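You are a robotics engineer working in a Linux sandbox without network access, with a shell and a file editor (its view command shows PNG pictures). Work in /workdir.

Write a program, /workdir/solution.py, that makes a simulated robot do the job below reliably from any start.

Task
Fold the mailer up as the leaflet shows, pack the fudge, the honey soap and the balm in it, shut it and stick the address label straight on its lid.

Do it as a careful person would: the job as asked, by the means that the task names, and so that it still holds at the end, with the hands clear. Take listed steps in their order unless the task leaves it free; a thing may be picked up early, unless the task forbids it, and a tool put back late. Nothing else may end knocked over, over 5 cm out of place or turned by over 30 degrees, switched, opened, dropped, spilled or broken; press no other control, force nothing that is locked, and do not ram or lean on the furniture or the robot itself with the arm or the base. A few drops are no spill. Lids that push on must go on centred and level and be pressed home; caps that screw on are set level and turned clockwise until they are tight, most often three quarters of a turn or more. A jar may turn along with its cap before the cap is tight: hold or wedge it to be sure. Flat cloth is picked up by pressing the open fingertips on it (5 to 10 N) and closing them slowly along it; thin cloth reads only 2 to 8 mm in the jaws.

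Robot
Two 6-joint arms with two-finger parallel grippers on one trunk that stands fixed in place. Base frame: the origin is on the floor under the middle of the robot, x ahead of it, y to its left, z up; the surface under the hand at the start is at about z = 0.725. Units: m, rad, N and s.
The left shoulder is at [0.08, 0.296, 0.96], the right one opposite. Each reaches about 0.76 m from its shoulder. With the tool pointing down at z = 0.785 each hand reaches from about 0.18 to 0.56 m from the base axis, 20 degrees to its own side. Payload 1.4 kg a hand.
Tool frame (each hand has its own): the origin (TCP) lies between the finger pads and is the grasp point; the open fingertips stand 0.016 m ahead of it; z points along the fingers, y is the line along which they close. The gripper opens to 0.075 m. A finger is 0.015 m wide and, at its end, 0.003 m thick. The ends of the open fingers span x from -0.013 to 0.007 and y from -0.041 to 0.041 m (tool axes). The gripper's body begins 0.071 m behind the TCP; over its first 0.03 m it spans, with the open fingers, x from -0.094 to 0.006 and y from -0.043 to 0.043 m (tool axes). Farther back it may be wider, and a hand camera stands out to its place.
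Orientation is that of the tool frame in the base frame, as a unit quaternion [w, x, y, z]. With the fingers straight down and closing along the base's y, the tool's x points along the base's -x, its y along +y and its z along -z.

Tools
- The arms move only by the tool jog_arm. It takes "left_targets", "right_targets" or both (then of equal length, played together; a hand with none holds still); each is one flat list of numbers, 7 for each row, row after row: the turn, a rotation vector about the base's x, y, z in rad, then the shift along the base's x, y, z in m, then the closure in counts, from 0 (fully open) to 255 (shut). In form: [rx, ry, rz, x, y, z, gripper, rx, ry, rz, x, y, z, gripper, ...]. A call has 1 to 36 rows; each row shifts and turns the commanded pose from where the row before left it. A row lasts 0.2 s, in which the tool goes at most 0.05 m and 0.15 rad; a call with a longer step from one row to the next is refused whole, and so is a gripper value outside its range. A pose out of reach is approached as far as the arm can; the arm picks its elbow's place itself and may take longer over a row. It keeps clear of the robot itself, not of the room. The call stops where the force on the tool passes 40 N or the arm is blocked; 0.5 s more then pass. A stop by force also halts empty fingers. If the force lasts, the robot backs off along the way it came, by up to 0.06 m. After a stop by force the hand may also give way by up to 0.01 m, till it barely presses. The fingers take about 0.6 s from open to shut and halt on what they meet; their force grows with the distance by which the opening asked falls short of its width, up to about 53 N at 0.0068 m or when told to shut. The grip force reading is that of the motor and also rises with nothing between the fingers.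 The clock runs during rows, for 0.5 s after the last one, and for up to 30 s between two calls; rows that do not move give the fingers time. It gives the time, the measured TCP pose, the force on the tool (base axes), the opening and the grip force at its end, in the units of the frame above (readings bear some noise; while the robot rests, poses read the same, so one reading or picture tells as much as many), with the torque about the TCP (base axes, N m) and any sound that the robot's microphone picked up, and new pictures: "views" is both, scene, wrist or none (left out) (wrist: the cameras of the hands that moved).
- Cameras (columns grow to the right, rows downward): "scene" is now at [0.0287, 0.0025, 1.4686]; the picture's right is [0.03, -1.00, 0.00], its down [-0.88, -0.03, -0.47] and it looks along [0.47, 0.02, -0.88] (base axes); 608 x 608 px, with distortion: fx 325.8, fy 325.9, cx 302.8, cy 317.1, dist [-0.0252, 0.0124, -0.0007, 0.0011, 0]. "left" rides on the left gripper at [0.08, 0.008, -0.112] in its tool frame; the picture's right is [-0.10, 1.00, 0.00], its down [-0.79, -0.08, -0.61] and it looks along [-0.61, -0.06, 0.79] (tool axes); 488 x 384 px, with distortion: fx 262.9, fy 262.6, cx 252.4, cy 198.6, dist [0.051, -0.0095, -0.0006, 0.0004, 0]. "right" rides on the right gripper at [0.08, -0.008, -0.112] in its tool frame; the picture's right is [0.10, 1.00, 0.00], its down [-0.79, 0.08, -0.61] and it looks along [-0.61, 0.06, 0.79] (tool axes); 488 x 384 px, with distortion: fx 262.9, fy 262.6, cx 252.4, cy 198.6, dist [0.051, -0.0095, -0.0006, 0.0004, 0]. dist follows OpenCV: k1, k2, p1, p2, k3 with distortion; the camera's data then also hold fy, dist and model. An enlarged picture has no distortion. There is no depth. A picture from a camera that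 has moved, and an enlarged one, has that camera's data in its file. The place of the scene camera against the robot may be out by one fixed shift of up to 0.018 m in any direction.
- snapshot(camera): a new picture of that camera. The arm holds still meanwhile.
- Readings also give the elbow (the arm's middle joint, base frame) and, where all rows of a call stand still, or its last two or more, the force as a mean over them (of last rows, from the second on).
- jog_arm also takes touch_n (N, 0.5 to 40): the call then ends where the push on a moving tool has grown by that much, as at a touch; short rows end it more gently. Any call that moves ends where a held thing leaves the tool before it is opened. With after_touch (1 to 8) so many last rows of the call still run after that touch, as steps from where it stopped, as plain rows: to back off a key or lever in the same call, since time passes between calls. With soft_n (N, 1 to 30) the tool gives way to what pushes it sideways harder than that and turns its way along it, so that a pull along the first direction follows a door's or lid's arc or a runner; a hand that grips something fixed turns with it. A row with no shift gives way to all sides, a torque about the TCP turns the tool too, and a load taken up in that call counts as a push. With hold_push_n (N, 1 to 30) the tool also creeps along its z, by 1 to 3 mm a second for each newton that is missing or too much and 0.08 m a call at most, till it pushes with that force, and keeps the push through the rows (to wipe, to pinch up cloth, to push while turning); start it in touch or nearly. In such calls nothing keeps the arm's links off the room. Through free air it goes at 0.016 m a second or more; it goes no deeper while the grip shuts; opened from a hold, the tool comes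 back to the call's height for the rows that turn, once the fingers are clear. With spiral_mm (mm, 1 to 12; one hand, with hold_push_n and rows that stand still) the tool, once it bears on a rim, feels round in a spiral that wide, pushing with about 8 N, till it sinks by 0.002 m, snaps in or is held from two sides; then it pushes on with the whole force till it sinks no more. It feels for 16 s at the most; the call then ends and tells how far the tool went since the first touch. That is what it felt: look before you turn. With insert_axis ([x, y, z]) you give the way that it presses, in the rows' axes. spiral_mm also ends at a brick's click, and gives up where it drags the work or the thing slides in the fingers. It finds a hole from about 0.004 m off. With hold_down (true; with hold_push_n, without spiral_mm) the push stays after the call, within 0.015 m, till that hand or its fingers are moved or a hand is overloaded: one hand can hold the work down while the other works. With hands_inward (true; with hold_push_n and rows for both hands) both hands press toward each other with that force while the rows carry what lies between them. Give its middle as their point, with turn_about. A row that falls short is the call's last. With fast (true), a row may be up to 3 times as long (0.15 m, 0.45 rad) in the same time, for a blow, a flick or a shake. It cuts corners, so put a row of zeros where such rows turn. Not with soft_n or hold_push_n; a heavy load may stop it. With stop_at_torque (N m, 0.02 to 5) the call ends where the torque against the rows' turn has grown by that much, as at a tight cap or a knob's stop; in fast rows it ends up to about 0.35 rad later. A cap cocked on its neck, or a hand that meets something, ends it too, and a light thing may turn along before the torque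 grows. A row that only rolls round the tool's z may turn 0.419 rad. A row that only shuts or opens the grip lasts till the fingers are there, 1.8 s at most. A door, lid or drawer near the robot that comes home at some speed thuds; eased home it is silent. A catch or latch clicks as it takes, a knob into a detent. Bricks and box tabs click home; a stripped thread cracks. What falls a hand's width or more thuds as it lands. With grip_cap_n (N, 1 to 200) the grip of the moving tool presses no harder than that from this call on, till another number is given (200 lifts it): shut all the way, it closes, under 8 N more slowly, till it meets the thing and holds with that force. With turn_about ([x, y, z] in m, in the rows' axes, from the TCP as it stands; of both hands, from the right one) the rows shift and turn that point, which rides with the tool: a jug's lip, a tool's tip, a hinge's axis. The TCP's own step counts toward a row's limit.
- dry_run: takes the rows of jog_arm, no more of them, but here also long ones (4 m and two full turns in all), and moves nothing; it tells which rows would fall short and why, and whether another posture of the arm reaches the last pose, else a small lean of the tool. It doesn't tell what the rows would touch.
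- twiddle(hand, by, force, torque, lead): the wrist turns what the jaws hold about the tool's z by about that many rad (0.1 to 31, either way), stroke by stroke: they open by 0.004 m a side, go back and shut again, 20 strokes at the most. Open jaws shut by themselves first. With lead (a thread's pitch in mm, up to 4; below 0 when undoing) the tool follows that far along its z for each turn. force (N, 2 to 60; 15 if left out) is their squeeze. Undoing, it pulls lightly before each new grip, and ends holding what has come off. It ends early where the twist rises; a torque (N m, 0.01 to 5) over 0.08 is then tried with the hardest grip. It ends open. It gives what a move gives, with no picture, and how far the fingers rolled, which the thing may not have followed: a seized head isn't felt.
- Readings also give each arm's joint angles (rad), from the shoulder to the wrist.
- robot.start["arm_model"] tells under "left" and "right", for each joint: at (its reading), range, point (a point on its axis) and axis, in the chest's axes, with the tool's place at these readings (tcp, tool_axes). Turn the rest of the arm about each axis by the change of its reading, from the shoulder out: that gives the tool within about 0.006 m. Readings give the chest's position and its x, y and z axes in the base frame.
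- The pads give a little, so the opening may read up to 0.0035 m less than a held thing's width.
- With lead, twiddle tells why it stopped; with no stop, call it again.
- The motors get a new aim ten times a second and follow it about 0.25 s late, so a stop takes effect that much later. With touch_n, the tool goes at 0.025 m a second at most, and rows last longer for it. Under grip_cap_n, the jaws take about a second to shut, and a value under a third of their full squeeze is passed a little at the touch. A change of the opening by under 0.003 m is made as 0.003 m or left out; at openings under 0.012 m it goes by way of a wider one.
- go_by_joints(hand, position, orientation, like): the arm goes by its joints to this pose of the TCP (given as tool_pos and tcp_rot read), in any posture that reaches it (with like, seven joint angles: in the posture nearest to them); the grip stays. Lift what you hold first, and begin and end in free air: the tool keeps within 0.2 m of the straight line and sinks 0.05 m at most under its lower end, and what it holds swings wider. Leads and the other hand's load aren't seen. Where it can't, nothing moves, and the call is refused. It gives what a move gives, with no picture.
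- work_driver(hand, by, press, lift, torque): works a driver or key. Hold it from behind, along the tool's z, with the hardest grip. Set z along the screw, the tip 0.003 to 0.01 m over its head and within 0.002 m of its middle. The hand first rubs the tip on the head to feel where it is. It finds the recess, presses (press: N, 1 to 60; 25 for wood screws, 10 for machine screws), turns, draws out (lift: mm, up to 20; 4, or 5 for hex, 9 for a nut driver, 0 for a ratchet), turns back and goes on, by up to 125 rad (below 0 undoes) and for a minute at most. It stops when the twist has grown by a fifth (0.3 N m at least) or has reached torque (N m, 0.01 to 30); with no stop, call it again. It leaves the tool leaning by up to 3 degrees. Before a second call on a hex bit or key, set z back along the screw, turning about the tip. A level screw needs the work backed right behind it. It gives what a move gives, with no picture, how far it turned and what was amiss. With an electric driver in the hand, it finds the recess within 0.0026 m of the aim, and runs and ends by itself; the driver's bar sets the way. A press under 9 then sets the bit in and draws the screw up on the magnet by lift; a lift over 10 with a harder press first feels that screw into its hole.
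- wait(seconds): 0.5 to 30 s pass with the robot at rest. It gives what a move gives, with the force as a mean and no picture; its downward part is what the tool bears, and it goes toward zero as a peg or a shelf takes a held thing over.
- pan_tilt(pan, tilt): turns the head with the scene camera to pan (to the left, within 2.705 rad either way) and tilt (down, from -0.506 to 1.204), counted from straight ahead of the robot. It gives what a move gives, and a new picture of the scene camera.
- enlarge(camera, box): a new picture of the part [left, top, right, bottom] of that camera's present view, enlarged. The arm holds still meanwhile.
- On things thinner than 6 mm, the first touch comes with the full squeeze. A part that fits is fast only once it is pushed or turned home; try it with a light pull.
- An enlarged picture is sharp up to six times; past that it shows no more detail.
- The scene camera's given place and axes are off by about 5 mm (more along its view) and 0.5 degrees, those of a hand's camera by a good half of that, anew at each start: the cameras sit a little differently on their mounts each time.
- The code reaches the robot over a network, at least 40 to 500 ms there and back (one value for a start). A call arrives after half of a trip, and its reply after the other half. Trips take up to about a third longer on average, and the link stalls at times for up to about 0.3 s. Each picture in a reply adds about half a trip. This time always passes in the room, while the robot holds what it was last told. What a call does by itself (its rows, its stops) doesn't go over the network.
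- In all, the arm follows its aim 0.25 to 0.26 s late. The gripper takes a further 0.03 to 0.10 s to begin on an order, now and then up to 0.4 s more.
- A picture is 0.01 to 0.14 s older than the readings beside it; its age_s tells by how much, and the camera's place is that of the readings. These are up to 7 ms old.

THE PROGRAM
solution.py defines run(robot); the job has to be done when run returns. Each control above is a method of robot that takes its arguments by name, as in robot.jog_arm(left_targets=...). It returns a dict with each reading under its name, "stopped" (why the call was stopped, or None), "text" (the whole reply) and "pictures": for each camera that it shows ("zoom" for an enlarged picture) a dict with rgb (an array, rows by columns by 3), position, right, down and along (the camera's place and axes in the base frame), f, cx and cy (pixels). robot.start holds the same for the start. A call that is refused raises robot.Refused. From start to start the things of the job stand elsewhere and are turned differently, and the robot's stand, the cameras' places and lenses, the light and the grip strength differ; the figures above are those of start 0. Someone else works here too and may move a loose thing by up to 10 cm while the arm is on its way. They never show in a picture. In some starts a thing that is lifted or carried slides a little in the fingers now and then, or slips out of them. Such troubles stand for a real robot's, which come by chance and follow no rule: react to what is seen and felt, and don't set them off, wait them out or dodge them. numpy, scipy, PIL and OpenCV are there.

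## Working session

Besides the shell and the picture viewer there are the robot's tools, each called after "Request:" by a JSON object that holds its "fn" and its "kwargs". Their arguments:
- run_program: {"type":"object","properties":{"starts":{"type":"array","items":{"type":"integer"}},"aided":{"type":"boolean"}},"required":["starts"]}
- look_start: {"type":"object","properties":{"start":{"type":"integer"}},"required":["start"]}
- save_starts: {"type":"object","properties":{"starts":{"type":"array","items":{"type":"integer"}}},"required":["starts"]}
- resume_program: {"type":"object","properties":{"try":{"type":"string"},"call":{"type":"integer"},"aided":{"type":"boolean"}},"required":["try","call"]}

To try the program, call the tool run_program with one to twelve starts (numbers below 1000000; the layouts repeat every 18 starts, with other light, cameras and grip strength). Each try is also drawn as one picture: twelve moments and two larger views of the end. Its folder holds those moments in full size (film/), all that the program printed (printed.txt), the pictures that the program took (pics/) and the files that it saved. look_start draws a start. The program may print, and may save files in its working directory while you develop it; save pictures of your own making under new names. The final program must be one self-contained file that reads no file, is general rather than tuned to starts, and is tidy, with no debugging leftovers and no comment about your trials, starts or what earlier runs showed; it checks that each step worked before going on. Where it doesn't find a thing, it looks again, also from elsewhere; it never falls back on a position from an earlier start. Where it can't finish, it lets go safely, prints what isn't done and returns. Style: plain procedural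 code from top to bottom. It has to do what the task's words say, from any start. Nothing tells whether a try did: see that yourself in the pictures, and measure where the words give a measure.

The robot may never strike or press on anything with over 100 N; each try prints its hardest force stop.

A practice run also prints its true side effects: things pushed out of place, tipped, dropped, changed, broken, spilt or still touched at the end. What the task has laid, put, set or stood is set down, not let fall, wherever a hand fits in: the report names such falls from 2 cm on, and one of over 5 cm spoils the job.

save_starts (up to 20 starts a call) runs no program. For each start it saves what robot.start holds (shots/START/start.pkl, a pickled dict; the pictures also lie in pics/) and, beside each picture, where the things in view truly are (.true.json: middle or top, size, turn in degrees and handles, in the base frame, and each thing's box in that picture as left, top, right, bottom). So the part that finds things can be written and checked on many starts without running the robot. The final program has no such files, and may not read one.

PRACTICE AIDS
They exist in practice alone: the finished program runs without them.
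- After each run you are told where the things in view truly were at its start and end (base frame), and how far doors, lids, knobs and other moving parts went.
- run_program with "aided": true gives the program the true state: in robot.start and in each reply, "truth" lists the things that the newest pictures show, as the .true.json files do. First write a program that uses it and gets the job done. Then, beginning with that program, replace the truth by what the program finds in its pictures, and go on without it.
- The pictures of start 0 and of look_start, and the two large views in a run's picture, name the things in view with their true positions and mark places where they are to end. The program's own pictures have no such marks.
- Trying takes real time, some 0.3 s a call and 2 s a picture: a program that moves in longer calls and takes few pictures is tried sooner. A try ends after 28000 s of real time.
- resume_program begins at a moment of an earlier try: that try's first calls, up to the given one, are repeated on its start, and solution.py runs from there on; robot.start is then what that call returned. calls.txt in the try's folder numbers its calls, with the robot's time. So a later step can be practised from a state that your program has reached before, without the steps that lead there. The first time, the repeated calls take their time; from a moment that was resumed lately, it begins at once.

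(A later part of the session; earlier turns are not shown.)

```bash
cd /workdir && cat dev/k.sh; for r in 115_start27 116_start24 117_start33; do echo == $r; grep -v "^   look" runs/$r/log.txt | cut -c1-210 | tail -42; done; ls runs/115_start27
```

```text
#!/bin/bash
# k.sh RUN [FROM] [WIDTH]: log without the angles of finished walls
for d in $(ls -d /workdir/runs/$1*); do echo "== $(basename $d)"; sed -n "/${2:-.}/,\$p" $d/log.txt | grep -v "^ *look" | sed -E 's/ (B|F|Lbe|Lfe|Li|Lo|Lt|Rbe|Rfe|Ri|Ro|Rt)=(8[7-9]|9[0-4])\b//g; s/, 72[56]\]/]/; s/ +/ /g; s/\[ /[/g' | cut -c1-${3:-170}; done
== 115_start27
   65 R [ 84.2 -49.1 192.4] aim[ 77.1 -50.4 185.2] F[4.9 4.2 0.3] w2.2 T 647  box[401, 12, 726],-88,0 F=90 Lbe=90 Lfe=90 Li=90 Lw=33 Lo=90 Lt=90 L=-27 Rw=-1 T=66
   88 R [ 77.  -48.3 179.8] aim[ 71.8 -49.  170.1] F[-0.1  1.   4.1] w2.2 T 648  box[401, 12, 726],-88,0 F=90 Lbe=90 Lfe=90 Li=90 Lw=33 Lo=90 Lt=90 L=-29 Rw=-1 T=88
   open R [ 64.1 -47.9 181.1] aim[ 66.2 -48.  182.3] F[ 3.6  1.3 -1.3] w40.1 T 649  box[401, 12, 726],-88,0 F=90 Lbe=90 Lfe=90 Li=90 Lw=33 Lo=90 Lt=90 L=-27 Rw=-1 T=73
   84 R [ 60.9 -47.6 176.4] aim[ 60.7 -48.1 173. ] F[-0.1  0.   2.1] w40.1 T 650  box[401, 12, 726],-88,0 F=90 Lbe=90 Lfe=90 Li=90 Lw=33 Lo=90 Lt=90 L=-25 Rw=-1 T=74
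   98 R [ 57.9 -46.4 166.5] aim[ 55.  -48.6 158.8] F[-0.1 -0.7  1.8] w40.1 T 651  box[401, 12, 726],-88,0 F=90 Lbe=90 Lfe=90 Li=90 Lo=90 Lt=90 L=-25 Rw=-1 Rt=93 T=89
   108 R [ 56.4 -46.9 158.3] aim[ 51.6 -50.3 146.8] F[-0.1 -1.7  3.6] w40.3 T 652  box[401, 12, 726],-88,0 F=90 Lbe=90 Lfe=90 Li=90 Lo=90 Lt=90 L=-26 Rw=-1 Rt=93 T=102
   117 R [ 58.6 -48.7 148.5] aim[ 52.  -51.5 135.6] F[-0.1 -0.3  3.7] w40.3 T 653  box[401, 12, 726],-88,0 F=90 Lbe=90 Lfe=90 Li=90 Lo=90 Lt=90 L=-28 Rw=-1 Rt=93 T=119
   127 R [ 60.6 -48.  140.2] aim[ 53.1 -50.9 125.9] F[-0.7 -1.1  4.3] w40.3 T 654  box[401, 12, 726],-88,0 F=90 Lbe=90 Lfe=90 Li=90 Lo=90 Lt=90 L=-29 Rw=-1 Rt=93 T=131
  SEEN  [401.7   8.7] 1.1 lw=34 l=-23
T 658  box[401, 12, 726],-88,0 B=90 F=90 Lbe=90 Lfe=90 Li=90 Lw=33 Lo=90 Lt=90 L=-24 Ri=86
   tuck 30.160108590804427
Could not fold the tuck flap: the tuck flap is not folded.
T 659  box[401, 12, 726],-88,0 B=90 F=90 Lbe=90 Lfe=90 Li=90 Lw=33 Lo=90 Lt=90 L=-24 Ri=86
  SEEN stock [400.8   8.4] 1.7 lw=34 l=-23
T 665  box[400, 12, 726],-87,0 Lw=33 Lt=89
   wall L [-34.7  90.9  41.7] aim[-45.7  96.8  34.2] F[ 0.8 -0.2 11.9] w9.2 T 670  box[400, 10, 726],-87,0 B=90 F=90 Lbe=90 Lfe=90 Li=92 Lw=33 Lo=90 Lt=89 L=-24 Ri=86
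  SEEN  [401.2   6.9] 1.9 lw=35 l=-23
   around R [ 96.3 -48.8 199.3] aim[ 95.6 -48.  196.6] F[-2.9 -1.5  0.2] w60.1 T 672  box[400, 10, 726],-87,0 F=90 Lbe=90 Lfe=90 Li=91 Lw=33 Lo=90 Lt=89 L=-26 Rw=-1 T=87
Could not fold the tuck flap: the right hand does not hold the tuck flap (it is 0.0 mm open).
T 674  box[400, 10, 726],-87,0 F=90 Lbe=90 Lfe=90 Li=91 Lw=33 Lo=90 Lt=89 L=-26 Rw=-1 T=73
  SEEN stock [401.4   6.7] 1.9 lw=34 l=-24
T 684  box[400, 10, 726],-87,0 Lw=33 Lt=88
   wall L [-34.2  91.8  39.2] aim[-45.2  97.2  33.3] F[-0.2 -1.3  9.9] w9.2 T 690  box[401, 9, 726],-87,0 B=90 F=90 Lbe=90 Lfe=90 Li=93 Lw=33 Lo=90 Lt=88 L=-26 Ri=86
  SEEN  [401.8   5. ] 2.4 lw=35 l=-24
   around R [ 97.1 -49.8 196.9] aim[ 98.3 -48.  195.7] F[-4.1 -1.5 -0.5] w60.5 T 692  box[401, 9, 726],-87,0 F=90 Lbe=90 Lfe=90 Li=93 Lw=33 Lo=90 Lt=88 L=-27 Rw=-1 T=73
   pinched R [102.3 -49.1 199.1] aim[ 98.3 -48.  195.7] F[0.7 0.5 1.5] w2.2 T 693  box[401, 9, 726],-87,0 F=90 Lbe=90 Lfe=90 Li=93 Lw=33 Lo=90 Lt=88 L=-33 Rw=-1 T=49
   45 R [ 99.1 -47.6 198. ] aim[ 89.1 -47.  192.1] F[ 7.1 -0.6  3.6] w2.2 T 694  box[401, 9, 726],-87,0 F=90 Lbe=90 Lfe=90 Li=93 Lw=33 Lo=90 Lt=88 L=-33 Rw=-1 T=53
   65 R [ 84.3 -47.9 191.9] aim[ 73.7 -47.5 181.3] F[4.1 0.3 1.8] w2.2 T 695  box[401, 9, 727],-87,0 F=90 Lbe=90 Lfe=90 Li=93 Lw=33 Lo=90 Lt=88 L=-32 Rw=-1 T=71
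   88 R [ 75.5 -48.4 178.9] aim[ 69.4 -47.  165.7] F[ 0.5 -0.2  4.3] w2.2 T 696  box[401, 9, 726],-87,0 F=90 Lbe=90 Lfe=90 Li=93 Lw=33 Lo=90 Lt=88 L=-32 Rw=-1 T=92
   open R [ 65.4 -49.3 181.4] aim[ 66.2 -48.  182.3] F[3.7 0.3 0.9] w39.6 T 697  box[401, 9, 726],-87,0 F=90 Lbe=90 Lfe=90 Li=93 Lw=33 Lo=90 Lt=88 L=-27 Rw=-1 T=73
   84 R [ 60.3 -46.5 175.7] aim[ 59.4 -46.7 172.8] F[-0.5 -1.8  2.1] w39.6 T 698  box[401, 9, 726],-87,0 F=90 Lbe=90 Lfe=90 Li=93 Lw=33 Lo=90 Lt=88 L=-25 Rw=-1 T=75
   98 R [ 58.5 -46.6 167.6] aim[ 54.3 -48.3 159.2] F[ 1.2 -0.2  2.3] w39.8 T 699  box[401, 9, 726],-87,0 F=90 Lbe=90 Lfe=90 Li=93 Lo=90 Lt=88 L=-25 Rw=-1 Rt=93 T=87
   108 R [ 56.6 -47.1 157.7] aim[ 50.3 -49.8 146.2] F[ 0.7 -0.1  4.3] w39.8 T 700  box[401, 9, 726],-87,0 F=90 Lbe=90 Lfe=90 Li=93 Lo=90 Lt=88 L=-26 Rw=-1 Rt=93 T=104
   117 R [ 58.5 -48.5 148.7] aim[ 50.5 -50.8 135.6] F[-2.4 -1.4  3.7] w39.8 T 701  box[401, 9, 726],-87,0 F=90 Lbe=90 Lfe=90 Li=93 Lo=90 Lt=88 L=-27 Rw=-1 Rt=93 T=120
   127 R [ 61.2 -47.2 140.3] aim[ 51.7 -50.4 125.7] F[-1.5 -1.8  4.3] w39.8 T 702  box[401, 9, 726],-87,0 F=90 Lbe=90 Lfe=90 Li=93 Lo=90 Lt=88 L=-30 Rw=-1 Rt=93 T=132
  SEEN  [402.1   5.1] 2.2 lw=35 l=-24
T 706  box[401, 9, 726],-87,0 B=90 F=90 Lbe=90 Lfe=90 Li=93 Lw=33 Lo=90 Lt=88 L=-25 Ri=86
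   tuck 30.438003031414702
Could not fold the tuck flap: the tuck flap is not folded.
T 707  box[401, 9, 726],-87,0 B=90 F=90 Lbe=90 Lfe=90 Li=93 Lw=33 Lo=90 Lt=88 L=-25 Ri=86
FAILED tuck fold the tuck flap
T 709  box[401, 9, 726],-87,0 B=90 F=90 Lbe=90 Lfe=90 Li=93 Lw=33 Lo=90 Lt=88 L=-25 Ri=86
== 116_start24
   75.0 R [-21.   -8.4 143.1] aim[-27.7  -8.  141.6] F[2.4 0.8 1.5] w75.1 T 707  box[398, 7, 726],-93,0 F=90 Lbe=90 Lfe=90 Li=91 Lw=96 Lo=90 Lt=89 L=24 Rw=95 T=70
   75.0 R [-35.9  -6.8 136.3] aim[-44.8  -7.7 133.7] F[-0.8 -3.1  2.1] w75.1 T 708  box[398, 7, 726],-93,0 F=90 Lbe=90 Lfe=90 Li=91 Lw=96 Lo=90 Lt=89 L=35 Rw=95 T=70
   75.0 R [-47.9  -7.2 130.1] aim[-56.   -8.9 128.1] F[-2.  -2.2  2.4] w75.1 T 709  box[398, 7, 726],-93,0 F=90 Lbe=90 Lfe=90 Li=91 Lw=96 Lo=90 Lt=89 L=46 Rw=95 T=70
   52.0 R [-40.8  -8.1 127.4] aim[-45.7  -9.4 125.2] F[-2.3 -2.1  1.5] w52.2 T 710  box[394, 7, 726],-95,0 Lbe=90 Lfe=90 Li=91 Lw=96 Lo=90 Lt=89 L=48 Rw=95 Rt=92 T=70
   38.829128861267094 R [-38.1  -9.3 117. ] aim[-35.9  -9.6 117.3] F[2.6 2.4 1.3] w38.9 T 711  box[392, 6, 726],-96,0 F=90 Lbe=90 Lfe=90 Li=91 Lw=96 Lo=90 Lt=89 L=52 Rw=95 T=83
   35.403927604905576 R [-33.4  -9.5 116.5] aim[-27.9  -8.5 117.7] F[1.1 3.6 2.9] w35.5 T 712  box[392, 6, 726],-96,0 F=90 Lbe=90 Lfe=90 Li=91 Lw=96 Lo=90 Lt=89 L=50 Rw=95 T=102
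   31.511904427362005 R [-26.   -6.7 114.7] aim[-23.2  -7.5 115.5] F[0.9 1.4 0.6] w30.0 T 715  box[402, 8, 726],-95,0 F=90 Lfe=90 Li=91 Lw=96 Lo=90 Lt=89 L=51 Rw=95 Rt=92 T=110
   27.23709936710597 R [-24.2  -6.9 111.1] aim[-23.6  -8.9 110.6] F[-0.6  0.6  2.4] w26.3 T 716  box[407, 8, 726],-95,0 F=90 Lfe=90 Li=91 Lw=96 Lo=90 Lt=89 L=55 Rw=95 Rt=92 T=114
   27.237099367106033 R [-30.3  -6.9 100.5] aim[-31.1 -10.1  97.3] F[ 0.3 -0.1  3.8] w26.3 T 717  box[407, 8, 726],-95,0 F=90 Lfe=90 Lw=96 Lt=89 L=61 Rfe=90 Ri=87 Rw=95 Rt=92 T=113
   29.1096622479341 R [-36.2  -7.2  84.8] aim[-38.1 -11.2  80.3] F[1.3 1.2 4.1] w29.6 T 718  box[408, 8, 726],-95,0 F=90 Lw=96 Lt=89 L=71 Rfe=90 Ri=87 Rw=95 Ro=90 Rt=92 T=103
   35.0 R [-45.5 -10.6  82.9] aim[-48.9 -12.7  81.6] F[-1.4 -2.3  0.3] w35.5 T 719  box[409, 7, 726],-95,0 F=90 Lw=96 Lt=89 L=75 Rfe=90 Ri=87 Rw=95 Ro=90 Rt=92 T=101
   40.0 R [-49.7  -9.   85.2] aim[-54.2 -10.1  82. ] F[-1.4 -2.   1.9] w40.0 T 720  box[408, 7, 726],-95,0 F=90 Lfe=90 Lw=96 Lt=89 L=75 Rfe=90 Ri=87 Rw=95 Rt=92 T=102
   42.0 R [-53.3  -8.5  74.4] aim[-58.6  -9.2  71. ] F[-1.5 -1.5  1.8] w42.9 T 721  box[408, 8, 726],-95,0 F=90 Lw=96 Lt=89 L=83 Rfe=90 Ri=87 Rw=95 Ro=90 Rt=92 T=96
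   90 R [-54.9  -8.6  63.9] aim[-60.4  -8.7  60.6] F[-1.2 -1.5  2.6] w42.9 T 722  box[408, 8, 726],-95,0 F=89 Lw=96 Lt=89 L=90 Rfe=90 Ri=87 Rw=95 Ro=90 Rt=92 T=90
   92 R [-56.1  -8.3  60.6] aim[-60.5  -8.1  57.3] F[-2.2 -3.   5.4] w42.9 T 723  box[408, 8, 726],-95,0 F=89 Lw=96 Lt=89 L=91 Rfe=90 Ri=87 Rw=95 Ro=90 Rt=92 T=88
   held R [-55.7  -7.6  61.1] aim[-60.5  -8.1  57.3] F[-1.3 -2.   5.5] w42.9 T 724  box[408, 8, 726],-95,0 F=89 Lw=96 Lt=89 L=91 Rfe=90 Ri=88 Rw=95 Ro=90 Rt=92 T=88
  SEEN  [407.7  15.6] -4.5 lw=98 l=96 rw=98
T 729  box[408, 8, 726],-95,0 Lfe=90 Lt=89
cpu 2.0 MARK shut call 729 t 1302.2
   found label [ 490.3 -223.2] -25 0.75
   hover label 0.79 [-5.4 -4.2  7.1] 0.9 (15, -1) 35 30
   LAB 736 around [-0.8 -1.2  1.8] 27.8 (array([ 101.7, -233. ,   75.5]), -21, 0, [0.798, 0.801])
   LAB 739 lifted [-0.2  0.9 -2.3] 0.0 (array([  97.7, -233.4,  114.5]), -21, 41, [0.812, 0.867])
Could not stick the label on: the hand has missed the label.
T 740  box[408, 8, 726],-95,0 B=91 F=89 L=91 Rbe=90 Ri=88 Rw=95 Ro=90 Rt=92 T=88
  SEEN stock [407.7  15.5] -4.5 lw=98 l=98 rw=98
T 746  box[408, 8, 726],-95,0 Lfe=90 Lt=89
   on lid 0.0 [0. 0.] 0.0
Could not stick the label on: the label was not found.
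T 761  box[408, 8, 726],-95,0 B=91 F=89 L=91 Rbe=90 Ri=88 Rw=95 Ro=90 Rt=92 T=88
  SEEN stock [407.7  15.5] -4.5 lw=98 l=99 rw=98
T 767  box[408, 8, 726],-95,0 Lfe=90 Lt=89
   on lid 0.0 [0. 0.] 0.0
Could not stick the label on: the label was not found.
T 782  box[408, 8, 726],-95,0 B=91 F=89 L=91 Rbe=90 Ri=88 Rw=95 Ro=90 Rt=92 T=88
  SEEN stock [407.7  15.5] -4.6 lw=98 l=100 rw=98
T 788  box[408, 8, 726],-95,0 Lfe=90 Lt=89
   on lid 0.0 [0. 0.] 0.0
Could not stick the label on: the label was not found.
T 803  box[408, 8, 726],-95,0 B=91 F=89 L=91 Rbe=90 Ri=88 Rw=95 Ro=90 Rt=92 T=88
FAILED label stick the label on
T 805  box[408, 8, 726],-95,0 B=91 F=89 L=91 Rbe=90 Ri=88 Rw=95 Ro=90 Rt=92 T=88
== 117_start33
   75.0 R [-17.5  -7.9 144.7] aim[-26.3  -9.  143.3] F[5.4 2.8 2. ] w75.0 T 657  box[436, 25, 726],-90,0 F=89 Lbe=90 Lfe=90 Li=93 Lw=97 Lo=90 Lt=86 L=20 Rw=89 T=85
   75.0 R [-36.9  -7.3 137.4] aim[-47.   -9.2 133.9] F[-2.4 -3.5  1.1] w75.0 T 658  box[436, 24, 726],-90,0 F=89 Lbe=90 Lfe=90 Li=93 Lw=97 Lo=90 Lt=86 L=35 Rw=89 T=85
   75.0 R [-49.2  -6.4 129.1] aim[-57.2  -9.8 127.3] F[-1.  -1.2  2.7] w75.0 T 659  box[436, 24, 726],-90,0 F=89 Lbe=90 Lfe=90 Li=93 Lw=97 Lo=90 Lt=86 L=46 Rw=89 T=85
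   52.0 R [-42.4  -8.3 126.8] aim[-45.6 -11.1 125.4] F[-4.6 -3.   2.6] w52.0 T 660  box[429, 23, 726],-94,0 Lbe=90 Lfe=90 Li=93 Lw=97 Lo=90 Lt=86 L=47 Rw=89 Rt=92 T=85
   38.829128861267094 R [-35.4  -9.3 118.1] aim[-34.7 -11.5 118.4] F[2.7 3.5 1.7] w39.0 T 661  box[429, 23, 726],-94,0 Lbe=90 Lfe=90 Li=93 Lw=97 Lo=90 Lt=86 L=49 Rw=89 Rt=92 T=98
   35.403927604905576 R [-33.9  -9.2 115.6] aim[-29.3 -10.4 117.6] F[2.4 1.5 1.8] w33.7 T 662  box[429, 23, 726],-94,0 F=89 Lbe=90 Lfe=90 Li=93 Lw=97 Lo=90 Lt=86 L=49 Rw=89 T=112
   31.511904427362005 R [-25.8  -8.3 115.4] aim[-23.8  -9.  116.5] F[1.5 2.6 1.3] w31.0 T 665  box[436, 24, 726],-94,0 F=89 Lfe=90 Li=93 Lw=94 Lo=90 Lt=86 L=49 Rw=89 Rt=92 T=119
   27.23709936710597 R [-24.6  -6.6 112.3] aim[-24.7  -9.  111.2] F[-0.3 -1.7  0.4] w26.0 T 666  box[440, 25, 726],-94,0 F=90 Lfe=90 Li=93 Lw=94 Lo=90 Lt=86 L=51 Rw=89 Rt=92 T=128
   27.237099367106033 R [-29.3  -7.  100.4] aim[-31.7 -10.4  96.7] F[ 0.6 -0.8  3. ] w26.0 T 667  box[440, 25, 726],-94,0 F=90 Lfe=90 Lw=94 Lt=86 L=59 Rfe=90 Ri=87 Rw=89 Rt=92 T=128
   29.1096622479341 R [-36.5  -5.9  86.1] aim[-39.6 -11.3  79.6] F[0.4 0.3 4. ] w29.4 T 668  box[440, 25, 726],-94,0 F=90 Lw=94 Lt=86 L=68 Rfe=90 Ri=87 Rw=89 Ro=90 Rt=92 T=120
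   35.0 R [-44.7 -10.3  81.5] aim[-50.1 -13.5  79.3] F[ 0.3  2.2 -0.7] w35.5 T 669  box[441, 24, 726],-91,0 F=89 Lw=94 Lt=86 L=75 Rfe=90 Ri=87 Rw=89 Ro=90 Rt=92 T=101
   40.0 R [-49.5  -8.2  85.4] aim[-56.3 -11.2  81.3] F[-1.8 -2.6  0.9] w39.6 T 670  box[440, 24, 726],-91,0 F=89 Li=93 Lw=94 Lt=86 L=74 Rfe=90 Ri=87 Rw=89 Rt=92 T=102
   42.0 R [-53.8  -8.8  72.8] aim[-61.  -11.   70.4] F[-3.4 -2.3  2.7] w42.7 T 671  box[440, 24, 726],-91,0 F=89 Lw=94 Lt=86 L=83 Rfe=90 Ri=87 Rw=89 Ro=90 Rt=92 T=96
   90 R [-54.3  -8.7  64.3] aim[-62.3 -10.3  61.7] F[-1.6 -2.7  2.8] w42.7 T 672  box[440, 24, 726],-91,0 F=89 Lw=94 Lt=86 L=89 Rfe=90 Ri=87 Rw=89 Ro=90 Rt=92 T=90
   92 R [-55.   -8.2  61.1] aim[-62.9  -9.5  57.9] F[-0.1 -1.5  5.5] w42.7 T 673  box[440, 24, 726],-91,0 F=89 Lw=94 Lt=86 L=91 Rfe=90 Ri=87 Rw=89 Ro=90 Rt=92 T=88
   held R [-54.6  -7.9  61.1] aim[-62.9  -9.5  57.9] F[-0.2  0.5  6. ] w42.7 T 674  box[440, 24, 726],-91,0 F=89 Lw=94 Lt=86 L=91 Rfe=90 Ri=87 Rw=89 Ro=90 Rt=92 T=88
  SEEN  [439.9  22.9] -2.7 lw=98 l=97 rw=94
T 679  box[440, 24, 726],-91,0 Lfe=90 Lt=86
cpu 32.6 MARK shut call 679 t 1342.0
   found label [ 290.9 -312.8] 31 0.97
Could not stick the label on: the label is out of reach.
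T 682  box[440, 24, 726],-91,0 Lfe=90 Lt=86
  SEEN stock [440.   22.9] -2.7 lw=98 l=101 rw=94
T 684  box[440, 24, 726],-91,0 Lfe=90 Lt=86
   on lid 0.0 [0. 0.] 0.0
   found label [ 291. -313.] 31 0.97
Could not stick the label on: the label is out of reach.
T 688  box[440, 24, 726],-91,0 Lfe=90 Lt=86
  SEEN stock [439.9  22.9] -2.7 lw=98 l=102 rw=94
T 690  box[440, 24, 726],-91,0 Lfe=90 Lt=86
   on lid 0.0 [0. 0.] 0.0
   found label [ 291. -313.] 31 0.97
Could not stick the label on: the label is out of reach.
T 694  box[440, 24, 726],-91,0 Lfe=90 Lt=86
  SEEN stock [439.9  22.9] -2.7 lw=98 l=103 rw=94
T 696  box[440, 24, 726],-91,0 Lfe=90 Lt=86
   on lid 0.0 [0. 0.] 0.0
   found label [ 291. -313.] 31 0.97
Could not stick the label on: the label is out of reach.
T 700  box[440, 24, 726],-91,0 Lfe=90 Lt=86
FAILED label stick the label on
T 702  box[440, 24, 726],-91,0 Lfe=90 Lt=86
calls.txt
failed_balm0.png
failed_tuck.png
failed_tuck0.png
failed_tuck1.png
failed_tuck2.png
failed_tuck3.png
film
film.png
log.txt
look528.png
look546.png
look570.png
look590.png
look607.png
look614.png
look630.png
look637.png
look642.png
look658.png
look665.png
look670.png
look684.png
look690.png
look706.png
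pics
printed.txt
solution.py
state_balm.pkl
state_fudge.pkl
state_soap.pkl
state_topack.pkl
```

```bash
cd /workdir && cat dev/m.py | head -30; python dev/m.py 3 440 r=115_start27 look658 failed_tuck0 r=114_start22 lab_above lab_lifted r=114_start19 lab_above r=114_start28 lab_above
```

```text
#!/usr/bin/env python3
"""montage: m.py out cols size run pics..."""
import sys,glob
from PIL import Image,ImageDraw
cols=int(sys.argv[1]);size=int(sys.argv[2]);fs=[]
last=sorted(glob.glob('/workdir/runs/*'))[-1]
for a in sys.argv[3:]:
    if a.startswith('r='): last=glob.glob('/workdir/runs/'+a[2:]+'*')[0];continue
    fs+=sorted(glob.glob(a if '/' in a else last+'/pics/'+a+'.png') or glob.glob(last+'/'+a+'.png'))
rows=(len(fs)+cols-1)//cols
ims=[Image.open(f).convert('RGB') for f in fs]
h=max(int(size*i.height/i.width) for i in ims)
W=Image.new('RGB',(cols*size,rows*h))
for i,(f,im) in enumerate(zip(fs,ims)):
    im=im.resize((size,int(size*im.height/im.width)),Image.LANCZOS);ImageDraw.Draw(im).text((3,3),f.split('/')[-1],fill=(255,0,255))
    W.paste(im,((i%cols)*size,(i//cols)*h))
W.save('/workdir/pics/m.png');print(len(fs),W.size)
6 (1320, 880)
```

View /workdir/pics/m.png

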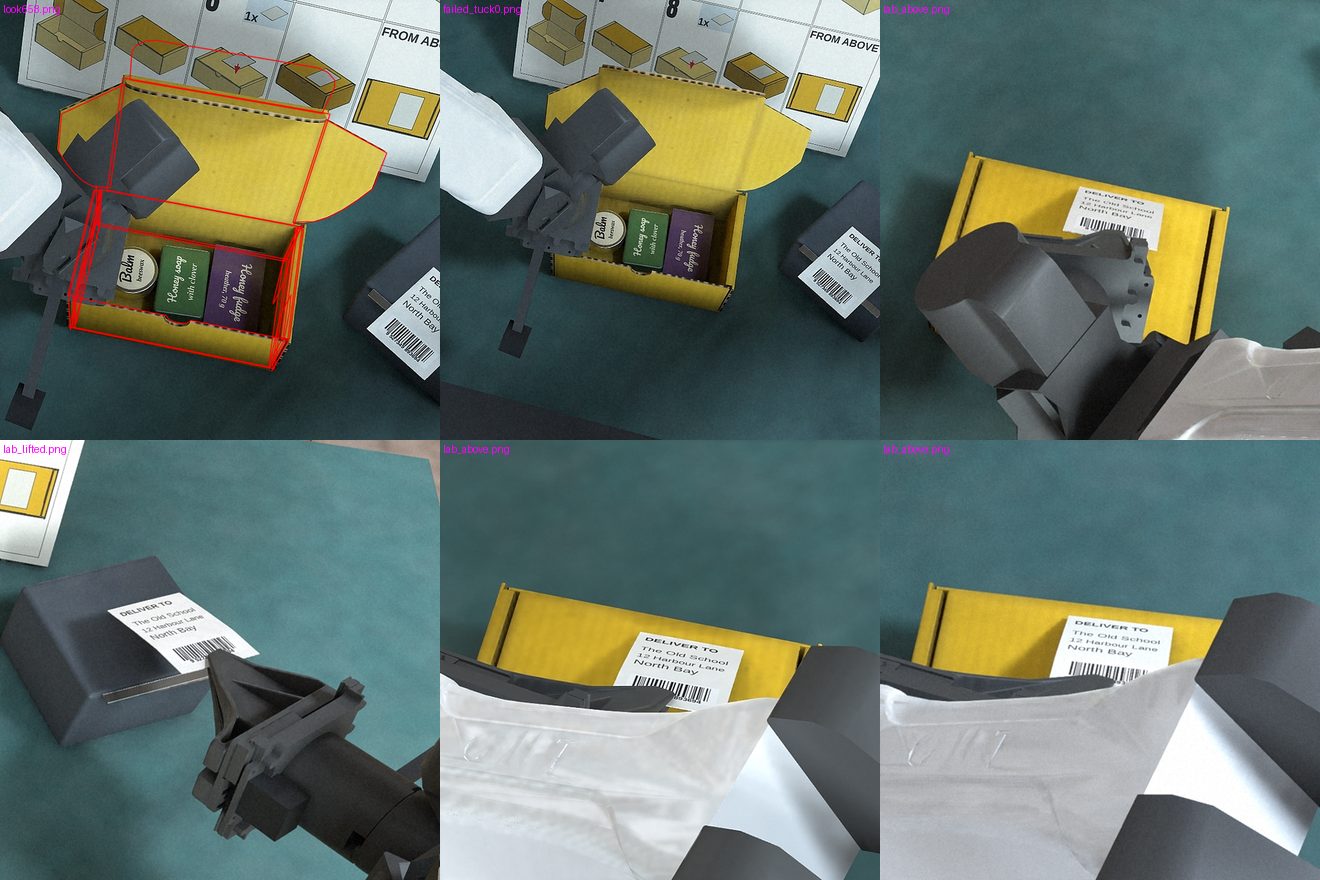

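```bash
cd /workdir && cat src/70_fold.py | cut -c1-220
```

```text
# ---------------------------------------------------------------- folding

def wing_stroke():
    """The shut fingertips slide over the table against the left wing's edge, push on it and lift it."""
    def pusher(angle, w, push=0.0, short=0.0):
        a, before = np.radians((angle, start))
        T = S["box"] @ hand((186, 84 + short + 54 * np.cos(a), w + 54 * (np.sin(a) - np.sin(before))), 0, 5, -12)
        return loaded("left", T, -push * S["box"][:3, 1]) if push else T

    start = max(0.0, S["angles"].get("left wing", 0.0))
    travel({"left": pusher(start, 70, short=8)}, 0.0)
    go("left", pusher(start, 6, short=8), settle=1)
    bear_down("left", pusher(start, 0, short=8), 6)
    w = apply(inv(S["box"]), aim("left")[:3, 3])[2]
    go("left", *[pusher(start, w + rise, push) for push, rise in ((1, 3), (3.5, 3), (3.5, 3), (3.5, -1), (13, 0))], speed=25, settle=1)
    st("in", "left")  #D
    go("left", *[pusher(start, w + rise, 13) for rise in (2, 4, 6)],
       *[pusher(start + (72 - start) * s, w + 6, push) for s, push in zip(np.arange(1, 9) / 8, (13, 13, 13, 13, 10, 7, 5, 4))], speed=30)
    pause(3)
    st("bent", "left")  #D
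    go("left", pusher(50, w + 20, short=10), pusher(0, 110, short=30), speed=100)


def bend_wing():
    """Bends the left wing up from the flat blank, so that it can be pinched."""
    hold("right", S["box"] @ hand((160, -10, CARD), 40, 32), 25, 5 * S["box"][:3, 1])
    for _ in range(5):
        wing_stroke()
        S["angles"]["left wing"] = S["angles"].get("left wing", 0.0) + (20 if S["robot"] else 35)
        look_at_mailer(**{"left wing": 30})
        show()  #D
        if S["angles"]["left wing"] > 28:
            break
    ease_off("right")
    park(*SIDES)
    look_at_mailer()
    show(); truth()  #D
    expect(S["angles"]["left wing"] > 18, "the wing did not bend")


def hold_floor():
    hold("right", S["box"] @ hand((-32, -5, CARD), 82, 28, -19), 22)


def lift_lid():
    """Pinches the bent wing and swings lid and back wall up by it."""
    def grip(back, lid, wing):
        flat = hand((184, 116, CARD / 2), 0, 0, -90)
        return S["box"] @ panel_pose("left wing", {"back": back, "lid": lid, "left wing": wing}) @ flat

    wing = S["angles"]["left wing"]
    travel({"left": grip(0, 0, wing) @ shift(0, 0, -70)}, 22.0)
    go("left", grip(0, 0, wing), speed=100, settle=1)
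    st("around", "left", "right")  #D
    go("left", 0.0, settle=3, grip_cap_n=200)
    expect_grip("left", 4, 3, "wing")
    hold_floor()
    st("pinched", "left")  #D
    for angles in ((15, 0, wing), (35, 0, 35), (55, -5, 25), (72, -15, 18), (88, -27, 14)):
        lead("left", grip(*angles))
        st(angles, "left", "right")  #D
    pause(2)
    go("left", grip(70, -15, 15), grip(50, -5, 18), speed=100)
    go("left", 30.0, settle=1)
    go("left", aim("left") @ shift(0, 0, -50))
    S["angles"].update({"back": 48.0, "lid": -5.0, "left wing": 15.0})
    look_at_mailer({"back": 0.1, "lid": 0.1}, back=15, lid=10)
    show(); truth()  #D
    expect(S["angles"]["back"] > 25, "the back wall did not lift")


def raise_back_wall():
    """Pushes the half-raised back wall far over from outside, so that it springs back to about upright."""
    def pusher(angle, r, v, behind, above):
        return from_side("left", on("back", angle, (56.5 + r, v, -5)), behind, above)

    now = S["angles"]["back"] - 6
    travel({"left": pusher(now, 70, 152, 6, 22)}, 0.0)
    go("left", pusher(now, 70, 74, 12, 18), settle=1)
    st("behind", "left")  #D
    for angle, r, behind, above in ((70, 60, 12, 18), (88, 55, 10, 20), (102, 53, 10, 25), (114, 52, 10, 30), (126, 52, 8, 35),
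                                    (137, 52, 6, 38), (146, 52, 4, 40), (154, 52, 4, 42), (161, 52, 4, 44), (166, 52, 4, 44), (168, 52, 4, 44)):
        lead("left", pusher(angle, r, 74, behind, above))
        st(angle, "left")  #D
    pause(12)
    st("held", "left", "right")  #D
    go("left", *[pusher(angle, 53, v, 10, above) for angle, v, above in ((130, 74, 36), (110, 74, 30), (78, 74, 22), (70, 160, 26))], speed=80)
    st("out", "left", "right")  #D
    ease_off("right")
    go("left", up(100, aim("left")))
    park(*SIDES)
    S["angles"].update({"back": 86.0, "lid": -28.0, "left back ear": -25.0, "right back ear": -25.0})
    look_at_mailer({"back": 50.0, "lid": -10.0}, back=10, lid=20)
    show(); truth()  #D
    expect(S["angles"]["back"] > 72, "the back wall does not stand")


def raise_front_wall():
    """Rocks the mailer back by its lid, sets a fingertip under the front wall and pushes that far over."""
    def rocker(angle):
        a, b = apply(turn(Y, angle, (57, 0, 0)) @ panel_pose("lid", S["angles"]), [(119, 20, 4.5), (229, 20, 4.5)])
        return S["box"] @ hand(a + (b - a) * (126 - a[0]) / (b[0] - a[0]), -45, 30)

    def pusher(u, w, lean):
        return S["box"] @ hand((u, -25, w), 90, 10, -lean)

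    def pushing(angle):
        lean = np.interp(angle, (20, 70, 150), (22, 38, 56))
        face = np.radians(lean - 8)
        u, _, w = on("front", angle, (-103.5, 0, -3))
        if angle < 70:
            u, _, w = on("front", angle, (-118.7, 0, 0)) + 18 * vec(np.sin(face), 0, -np.cos(face)) - 4.5 * X
        return pusher(u, max(w, 5), lean)

    travel({"right": pusher(-140, 60, 12), "left": shift(-30, 0, 30) @ rocker(0)}, 0.0)
    go("left", rocker(-2), settle=1)
    for angle in (8, 16, 22, 27):
        lead("left", rocker(angle), speed=50, settle=1)
    mind(S["box"] @ turn(Y, 27, (57, 0, 0)))
    go("right", pusher(-135, 14, 15), pusher(-104, 8, 22), speed=80, settle=1)
    bear_down("right", pusher(-104, 0, 22), 5)
    st("under", "right", "left")  #D
    go("left", shift(-30, 0, 70) @ aim("left"), speed=60)
    spot = S["box"] @ hand((20, -15, CARD), -90, 22, -8)
    travel({"left": up(100, spot)})
    go("left", up(22, spot), up(12, spot), speed=80, settle=1)
    bear_down("left", spot, 22)
    S["angles"].update(front=20.0, back=S["angles"]["back"] - 8)
    look_at_mailer(front=15)
    st("held", "right", "left"); show()  #D
    for angle in (30, 42, 55, 72, 88, 102, 115, 127, 137, 145, 150):
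        lead("right", pushing(angle))
        st(angle, "right")  #D
    pause(6)
    go("right", pushing(120), pushing(90), pushing(72), shift(-15, 0, 80) @ pushing(72), speed=80)
    ease_off("left")
    park(*SIDES)
    S["angles"].update({"front": 82.0, "left front ear": -14.0, "right front ear": -14.0})
    look_at_mailer({"front": 0.1}, {"front": 40.0})
    show(); truth()  #D
    expect(S["angles"]["front"] > 60, "the front wall does not stand")


EAR_WAYS = {  # the ear's angle, then yaw, pitch and roll of the left hand that pushes it
    "front": ((-22, -85, 30, 15), (10, -70, 40, 5), (40, -45, 45, -10), (70, -20, 40, -25), (95, 0, 30, -35), (120, 0, 22, -42),
              (138, 0, 18, -45), (153, 0, 15, -45)),
    "back": ((-38, -10, 20, -45), (10, -20, 35, -35), (40, -30, 45, -30), (70, -30, 45, -30), (95, -30, 45, -30), (120, -30, 45, -30),
             (138, -30, 45, -30), (153, -30, 45, -30))}


def fold_ear(side, wall):
    """Pushes an ear far in with the fingertips, so that it springs back to a right angle."""
    name, sign = f"{side} {wall} ear", SIGN[side]
    point = (-86 if wall == "front" else 86, sign * 130)
    way = [touching(name, angle, point, S["box"] @ hand((0, 0, 0), sign * yaw, pitch, sign * roll))
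           for angle, yaw, pitch, roll in EAR_WAYS[wall]]
    outside = shift(S["box"][:3, 1] * sign * 30) @ way[0]
    travel({side: up(70, outside)}, 0.0)
    go(side, outside, way[0], speed=100, settle=1)
    for T in way[1:]:
        lead(side, T)
    pause(4)
    st("ear", side)  #D
    expect(lag(side) < 18, f"the {name} did not go round")
    go(side, way[5], way[4], way[3], up(70, way[3]), speed=100)
    S["angles"][name] = 88.0


def straighten_back_wall(side):
    """Nudges the back wall upright, where its crease's friction holds it."""
    def pusher(angle, v=74):
        return from_side(side, on("back", angle, (103, SIGN[side] * v, -5)), -10, 20)

    travel({side: up(40, pusher(58, 170))}, 0.0)
    go(side, pusher(58, 150), pusher(58), speed=100, settle=1)
    for angle in (80, 90, 93):
        lead(side, pusher(angle), settle=1)
    go(side, pusher(72), pusher(72, 170), up(80, pusher(72, 170)), speed=100)
    S["angles"]["back"] = 87.0


def straddling(side, outer, top, inner, r, low, u, pitch):
    """The open hand with one fingertip on the outer wall and one on the inner wall, folded by these angles; also its opening."""
    sign, angles = SIGN[side], {"left outer": outer, "left top": top, "left inner": inner}
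    a = apply(panel_pose("left inner", angles), (0, 163.1 + r, -0.5))[1:]
    b = apply(panel_pose("left outer", angles), (0, 93.4 + low, -0.5))[1:]
    (v, w), (dv, dw) = (a + b) / 2, a - b
    lean = 90 - np.degrees(np.arctan2(-dv, dw))
    return S["box"] @ shift(u, sign * v, w) @ turn(X, -sign * lean) @ hand((0, 0, 0), 0, pitch), np.clip(np.hypot(dv, dw), 13, OPEN)


def raise_side(side):
    """Tilts the mailer by its front wall, sets the fingertips under the side wall and stands that up."""
    sign, other = SIGN[side], OTHER[side]

    def tilted(angle):
        return turn(X, sign * angle, (0, -sign * 93, 0))

    def under(tilt, angle, above, r=112, below=0):
        a = np.radians(angle)
        p = apply(tilted(tilt), (-15, sign * (93.4 + r * np.cos(a)), 1.5 + r * np.sin(a))) - below * Z
        return from_side(side, p, -8, above)

    go(other, tip(other), S["box"] @ tilted(24) @ S["handle"], speed=50, settle=1)
    st("tilted", other)  #D
    travel({side: up(60, under(24, 0, 22, 170, 25))}, 0.0)
    go(side, under(24, 0, 22, 170, 25), under(24, 0, 22, 112, 25), under(24, 0, 20, 112, 8), speed=100, settle=1)
    st("under", side); photo("under")  #D
    move({other: [S["box"] @ tilted(12) @ S["handle"], up(2, S["box"] @ S["handle"])],
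          side: [under(12, 28, 18), under(0, 55, 16)]}, speed=40, settle=1)
    bear_down(other, S["box"] @ S["handle"], 12)
    st("lowered", side, other)  #D
    for angle in (62, 72):
        lead(side, under(0, angle, 15))
    S["angles"].update({f"{side} outer": 67.0, f"{side} top": 7.0, f"{side} inner": 7.0})
    look_at_mailer()
    st("raised", side, other); show()  #D


def roll_side(side):
    """Rolls the inner wall over the ears between the two fingertips, then presses the wall down till its tabs click."""
    clicks, other = S["clicks"], OTHER[side]
    for state in ((88, 20, 16, 44, 38, -10, 10), (91, 42, 20, 46, 40, 5, 22), (91, 55, 38, 46, 34, 18, 33), (91, 68, 50, 46, 28, 28, 42),
                  (91, 78, 66, 46, 25, 33, 47), (91, 77, 86, 46, 22, 33, 49), (90, 72, 102, 46, 21, 31, 51)):
        lead(side, *straddling(side, *state), speed=60, settle=1)
        st(state[:3], side)  #D
    press_home(side, clicks)
    go(side, 50.0, settle=1)
    go(side, aim(side) @ shift(0, 0, -60), up(60, aim(side) @ shift(0, 0, -70)), speed=100)
    park(side)
    S["angles"].update({f"{side} {name}": 90.0 for name in ("outer", "top", "inner")}, front=88.0, back=88.0)
    look_at_mailer()
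    show(); truth(); print("clicks", S["clicks"] - clicks)  #D
    expect(S["clicks"] > clicks or not S["robot"], f"the {side} tabs did not click home")
    S["firm"] |= {f"{side} {name}" for name in ("outer", "top", "inner", "front ear", "back ear")}


def press_home(side, clicks):
    """Leans the palm on the rolled wall's top, and squeezes and frees the wall by turns till its tabs are home in their slots."""
    def lean(load):
        for _ in range(12):
            if force(side)[2] > load or np.linalg.norm(force(side)) > 31:
                break
            go(side, S[side]["aim"] + step, speed=20, settle=1)
            st("lean", side)  #D

    go(side, 0.0, grip_cap_n=10, settle=4)
    st("first", side)  #D
    leave_handle(OTHER[side])
    spot = tip(side)
    if not S["robot"]:
        return go(side, up(-12, spot), spot)
    step = reached(side, up(-1.5, true_tip(S[side], loaded(side, spot, -1.5 * Z, (6, 0, -75))))) - reached(side, spot)
    for squeeze in (None, 50, 20, 6):
        if squeeze:
            go(side, spot, speed=30)
            go(side, 0.0, grip_cap_n=squeeze, settle=4)
        st("squeezed", side)  #D
        lean(18)
        if S["clicks"] == clicks:
            lean(26)
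        go(side, 18.0, grip_cap_n=200, settle=2)
        st("freed", side)  #D
        lean(22)
        if S["clicks"] > clicks:
            break
    pause(2)
    st("home", side)  #D
    go(side, up(3, tip(side)), speed=30)


def across(p, pitch, side, outward=37):
    """The hand at p with one finger ahead of the other, leaning towards the robot."""
    return S["box"] @ shift(p) @ turn(Y, -pitch) @ turn(X, -SIGN[side] * outward) @ hand((0, 0, 0), SIGN[side] * -90)


def on_lid(name, point, **angles):
    return apply(panel_pose(name, {**S["angles"], **angles}), point)


def fold_tuck(side):
    """Pinches the tuck flap and bends it forward, then pushes it on past a right angle with one finger."""
    def at(lid, tuck, r, w=CARD / 2):
        return on_lid("tuck", (228.6 + r, SIGN[side] * 48, w), lid=lid, tuck=tuck)

    def pushing(lid, tuck, r=45):
        return across(at(lid, tuck, r, 0), 50, side) @ shift(0, -SIGN[side] * 20, 0)

    back, lid, tuck = (S["angles"].get(name, 0.0) for name in ("back", "lid", "tuck"))
    G = across(at(lid, tuck, 32), max(15.0, back + lid + tuck - 90), side)
    travel({side: G @ shift(0, 0, -60)}, 60.0)
    go(side, G, speed=100, settle=1)
    st("around", side)  #D
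    go(side, 0.0, settle=3, grip_cap_n=200)
    expect_grip(side, 5, 4, "tuck flap")
    st("pinched", side)  #D
    for lid, tuck in ((-26, 45), (-26, 65), (-28, 88)):
        lead(side, across(at(lid, tuck, 35), back + lid + tuck - 90, side))
        st(tuck, side)  #D
    go(side, (pushing(-27, 60, 35), 40.0), pushing(-27, 40, 35), pushing(-27, 40), pushing(-27, 66), speed=60)
    st("open", side)  #D
    for lid, tuck in ((-28, 84), (-29, 98), (-30, 108), (-32, 117), (-34, 127)):
        lead(side, pushing(lid, tuck), settle=1)
        st(tuck, side)  #D
    pause(6)
    go(side, pushing(-28, 100), pushing(-26, 65), pushing(-26, 65) @ shift(0, 0, -60), speed=80)
    park(side)
    S["angles"].update(lid=-26.0, tuck=78.0)
    S["firm"].add("tuck")
    look_at_mailer({"tuck": 40.0}, lid=15, tuck=15)
    show(); truth(); print("   tuck", S["angles"]["tuck"])  #D
    expect(S["angles"]["tuck"] > 50, "the tuck flap is not folded")


def fold_wing(side):
    """One finger pushes the wing round, the other ends behind the lid, and they squeeze it far over."""
    sign = SIGN[side]

    def funnel(angle, ahead, above, lid, slack=0.0):
        a, b = np.radians((angle, ahead))
        v, n = 39 * np.cos(a) + 2 * np.sin(a), 39 * np.sin(a) - 2 * np.cos(a)
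        width = 56.0 if angle < 100 else slack + (n + 1.5) * np.cos(b) - (v - 1.5) * np.sin(b)
        T = S["box"] @ panel_pose("lid", {**S["angles"], "lid": lid}) @ shift(179, sign * (82.1 + v), CARD / 2 + n)
        return T @ turn(X, sign * ahead) @ hand((0, 0, 0), -sign * above, 0, -sign * 90) @ shift(0, sign * width / 2, 0), float(width)

    behind = funnel(-30, 25, 38, S["angles"]["lid"])[0]
    travel({side: up(40, behind @ shift(0, 0, -60))}, 56.0)
    go(side, behind @ shift(0, 0, -60), behind, speed=100, settle=1)
    st("behind", side)  #D
    for state in ((15, 25, 38, -10), (40, 25, 35, -6), (65, 25, 30, -6), (90, 22, 20, -11), (112, 14, 12, -13, 13), (130, 8, 6, -13, 4),
                  (145, 5, 6, -13), (158, 5, 6, -13), (162, 5, 6, -13)):
        lead(side, *funnel(*state), steady=True, settle=1)
        st(state, side)  #D
    expect_grip(side, 19, 4, "wing against the lid")
    pause(8)
    relax(side, funnel(130, 8, 6, -13, 5), funnel(105, 16, 12, -13, 13), funnel(80, 25, 25, -13))
    go(side, up(40, aim(side) @ shift(0, 0, -70)))
    park(side)
    S["angles"].update({f"{side} wing": 93.0, "lid": -15.0})
    look_at_mailer({f"{side} wing": 30.0}, {f"{side} wing": 60.0}, lid=15)
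    show(); truth()  #D
    expect(S["angles"][f"{side} wing"] > 82, f"the {side} wing is not folded")
```

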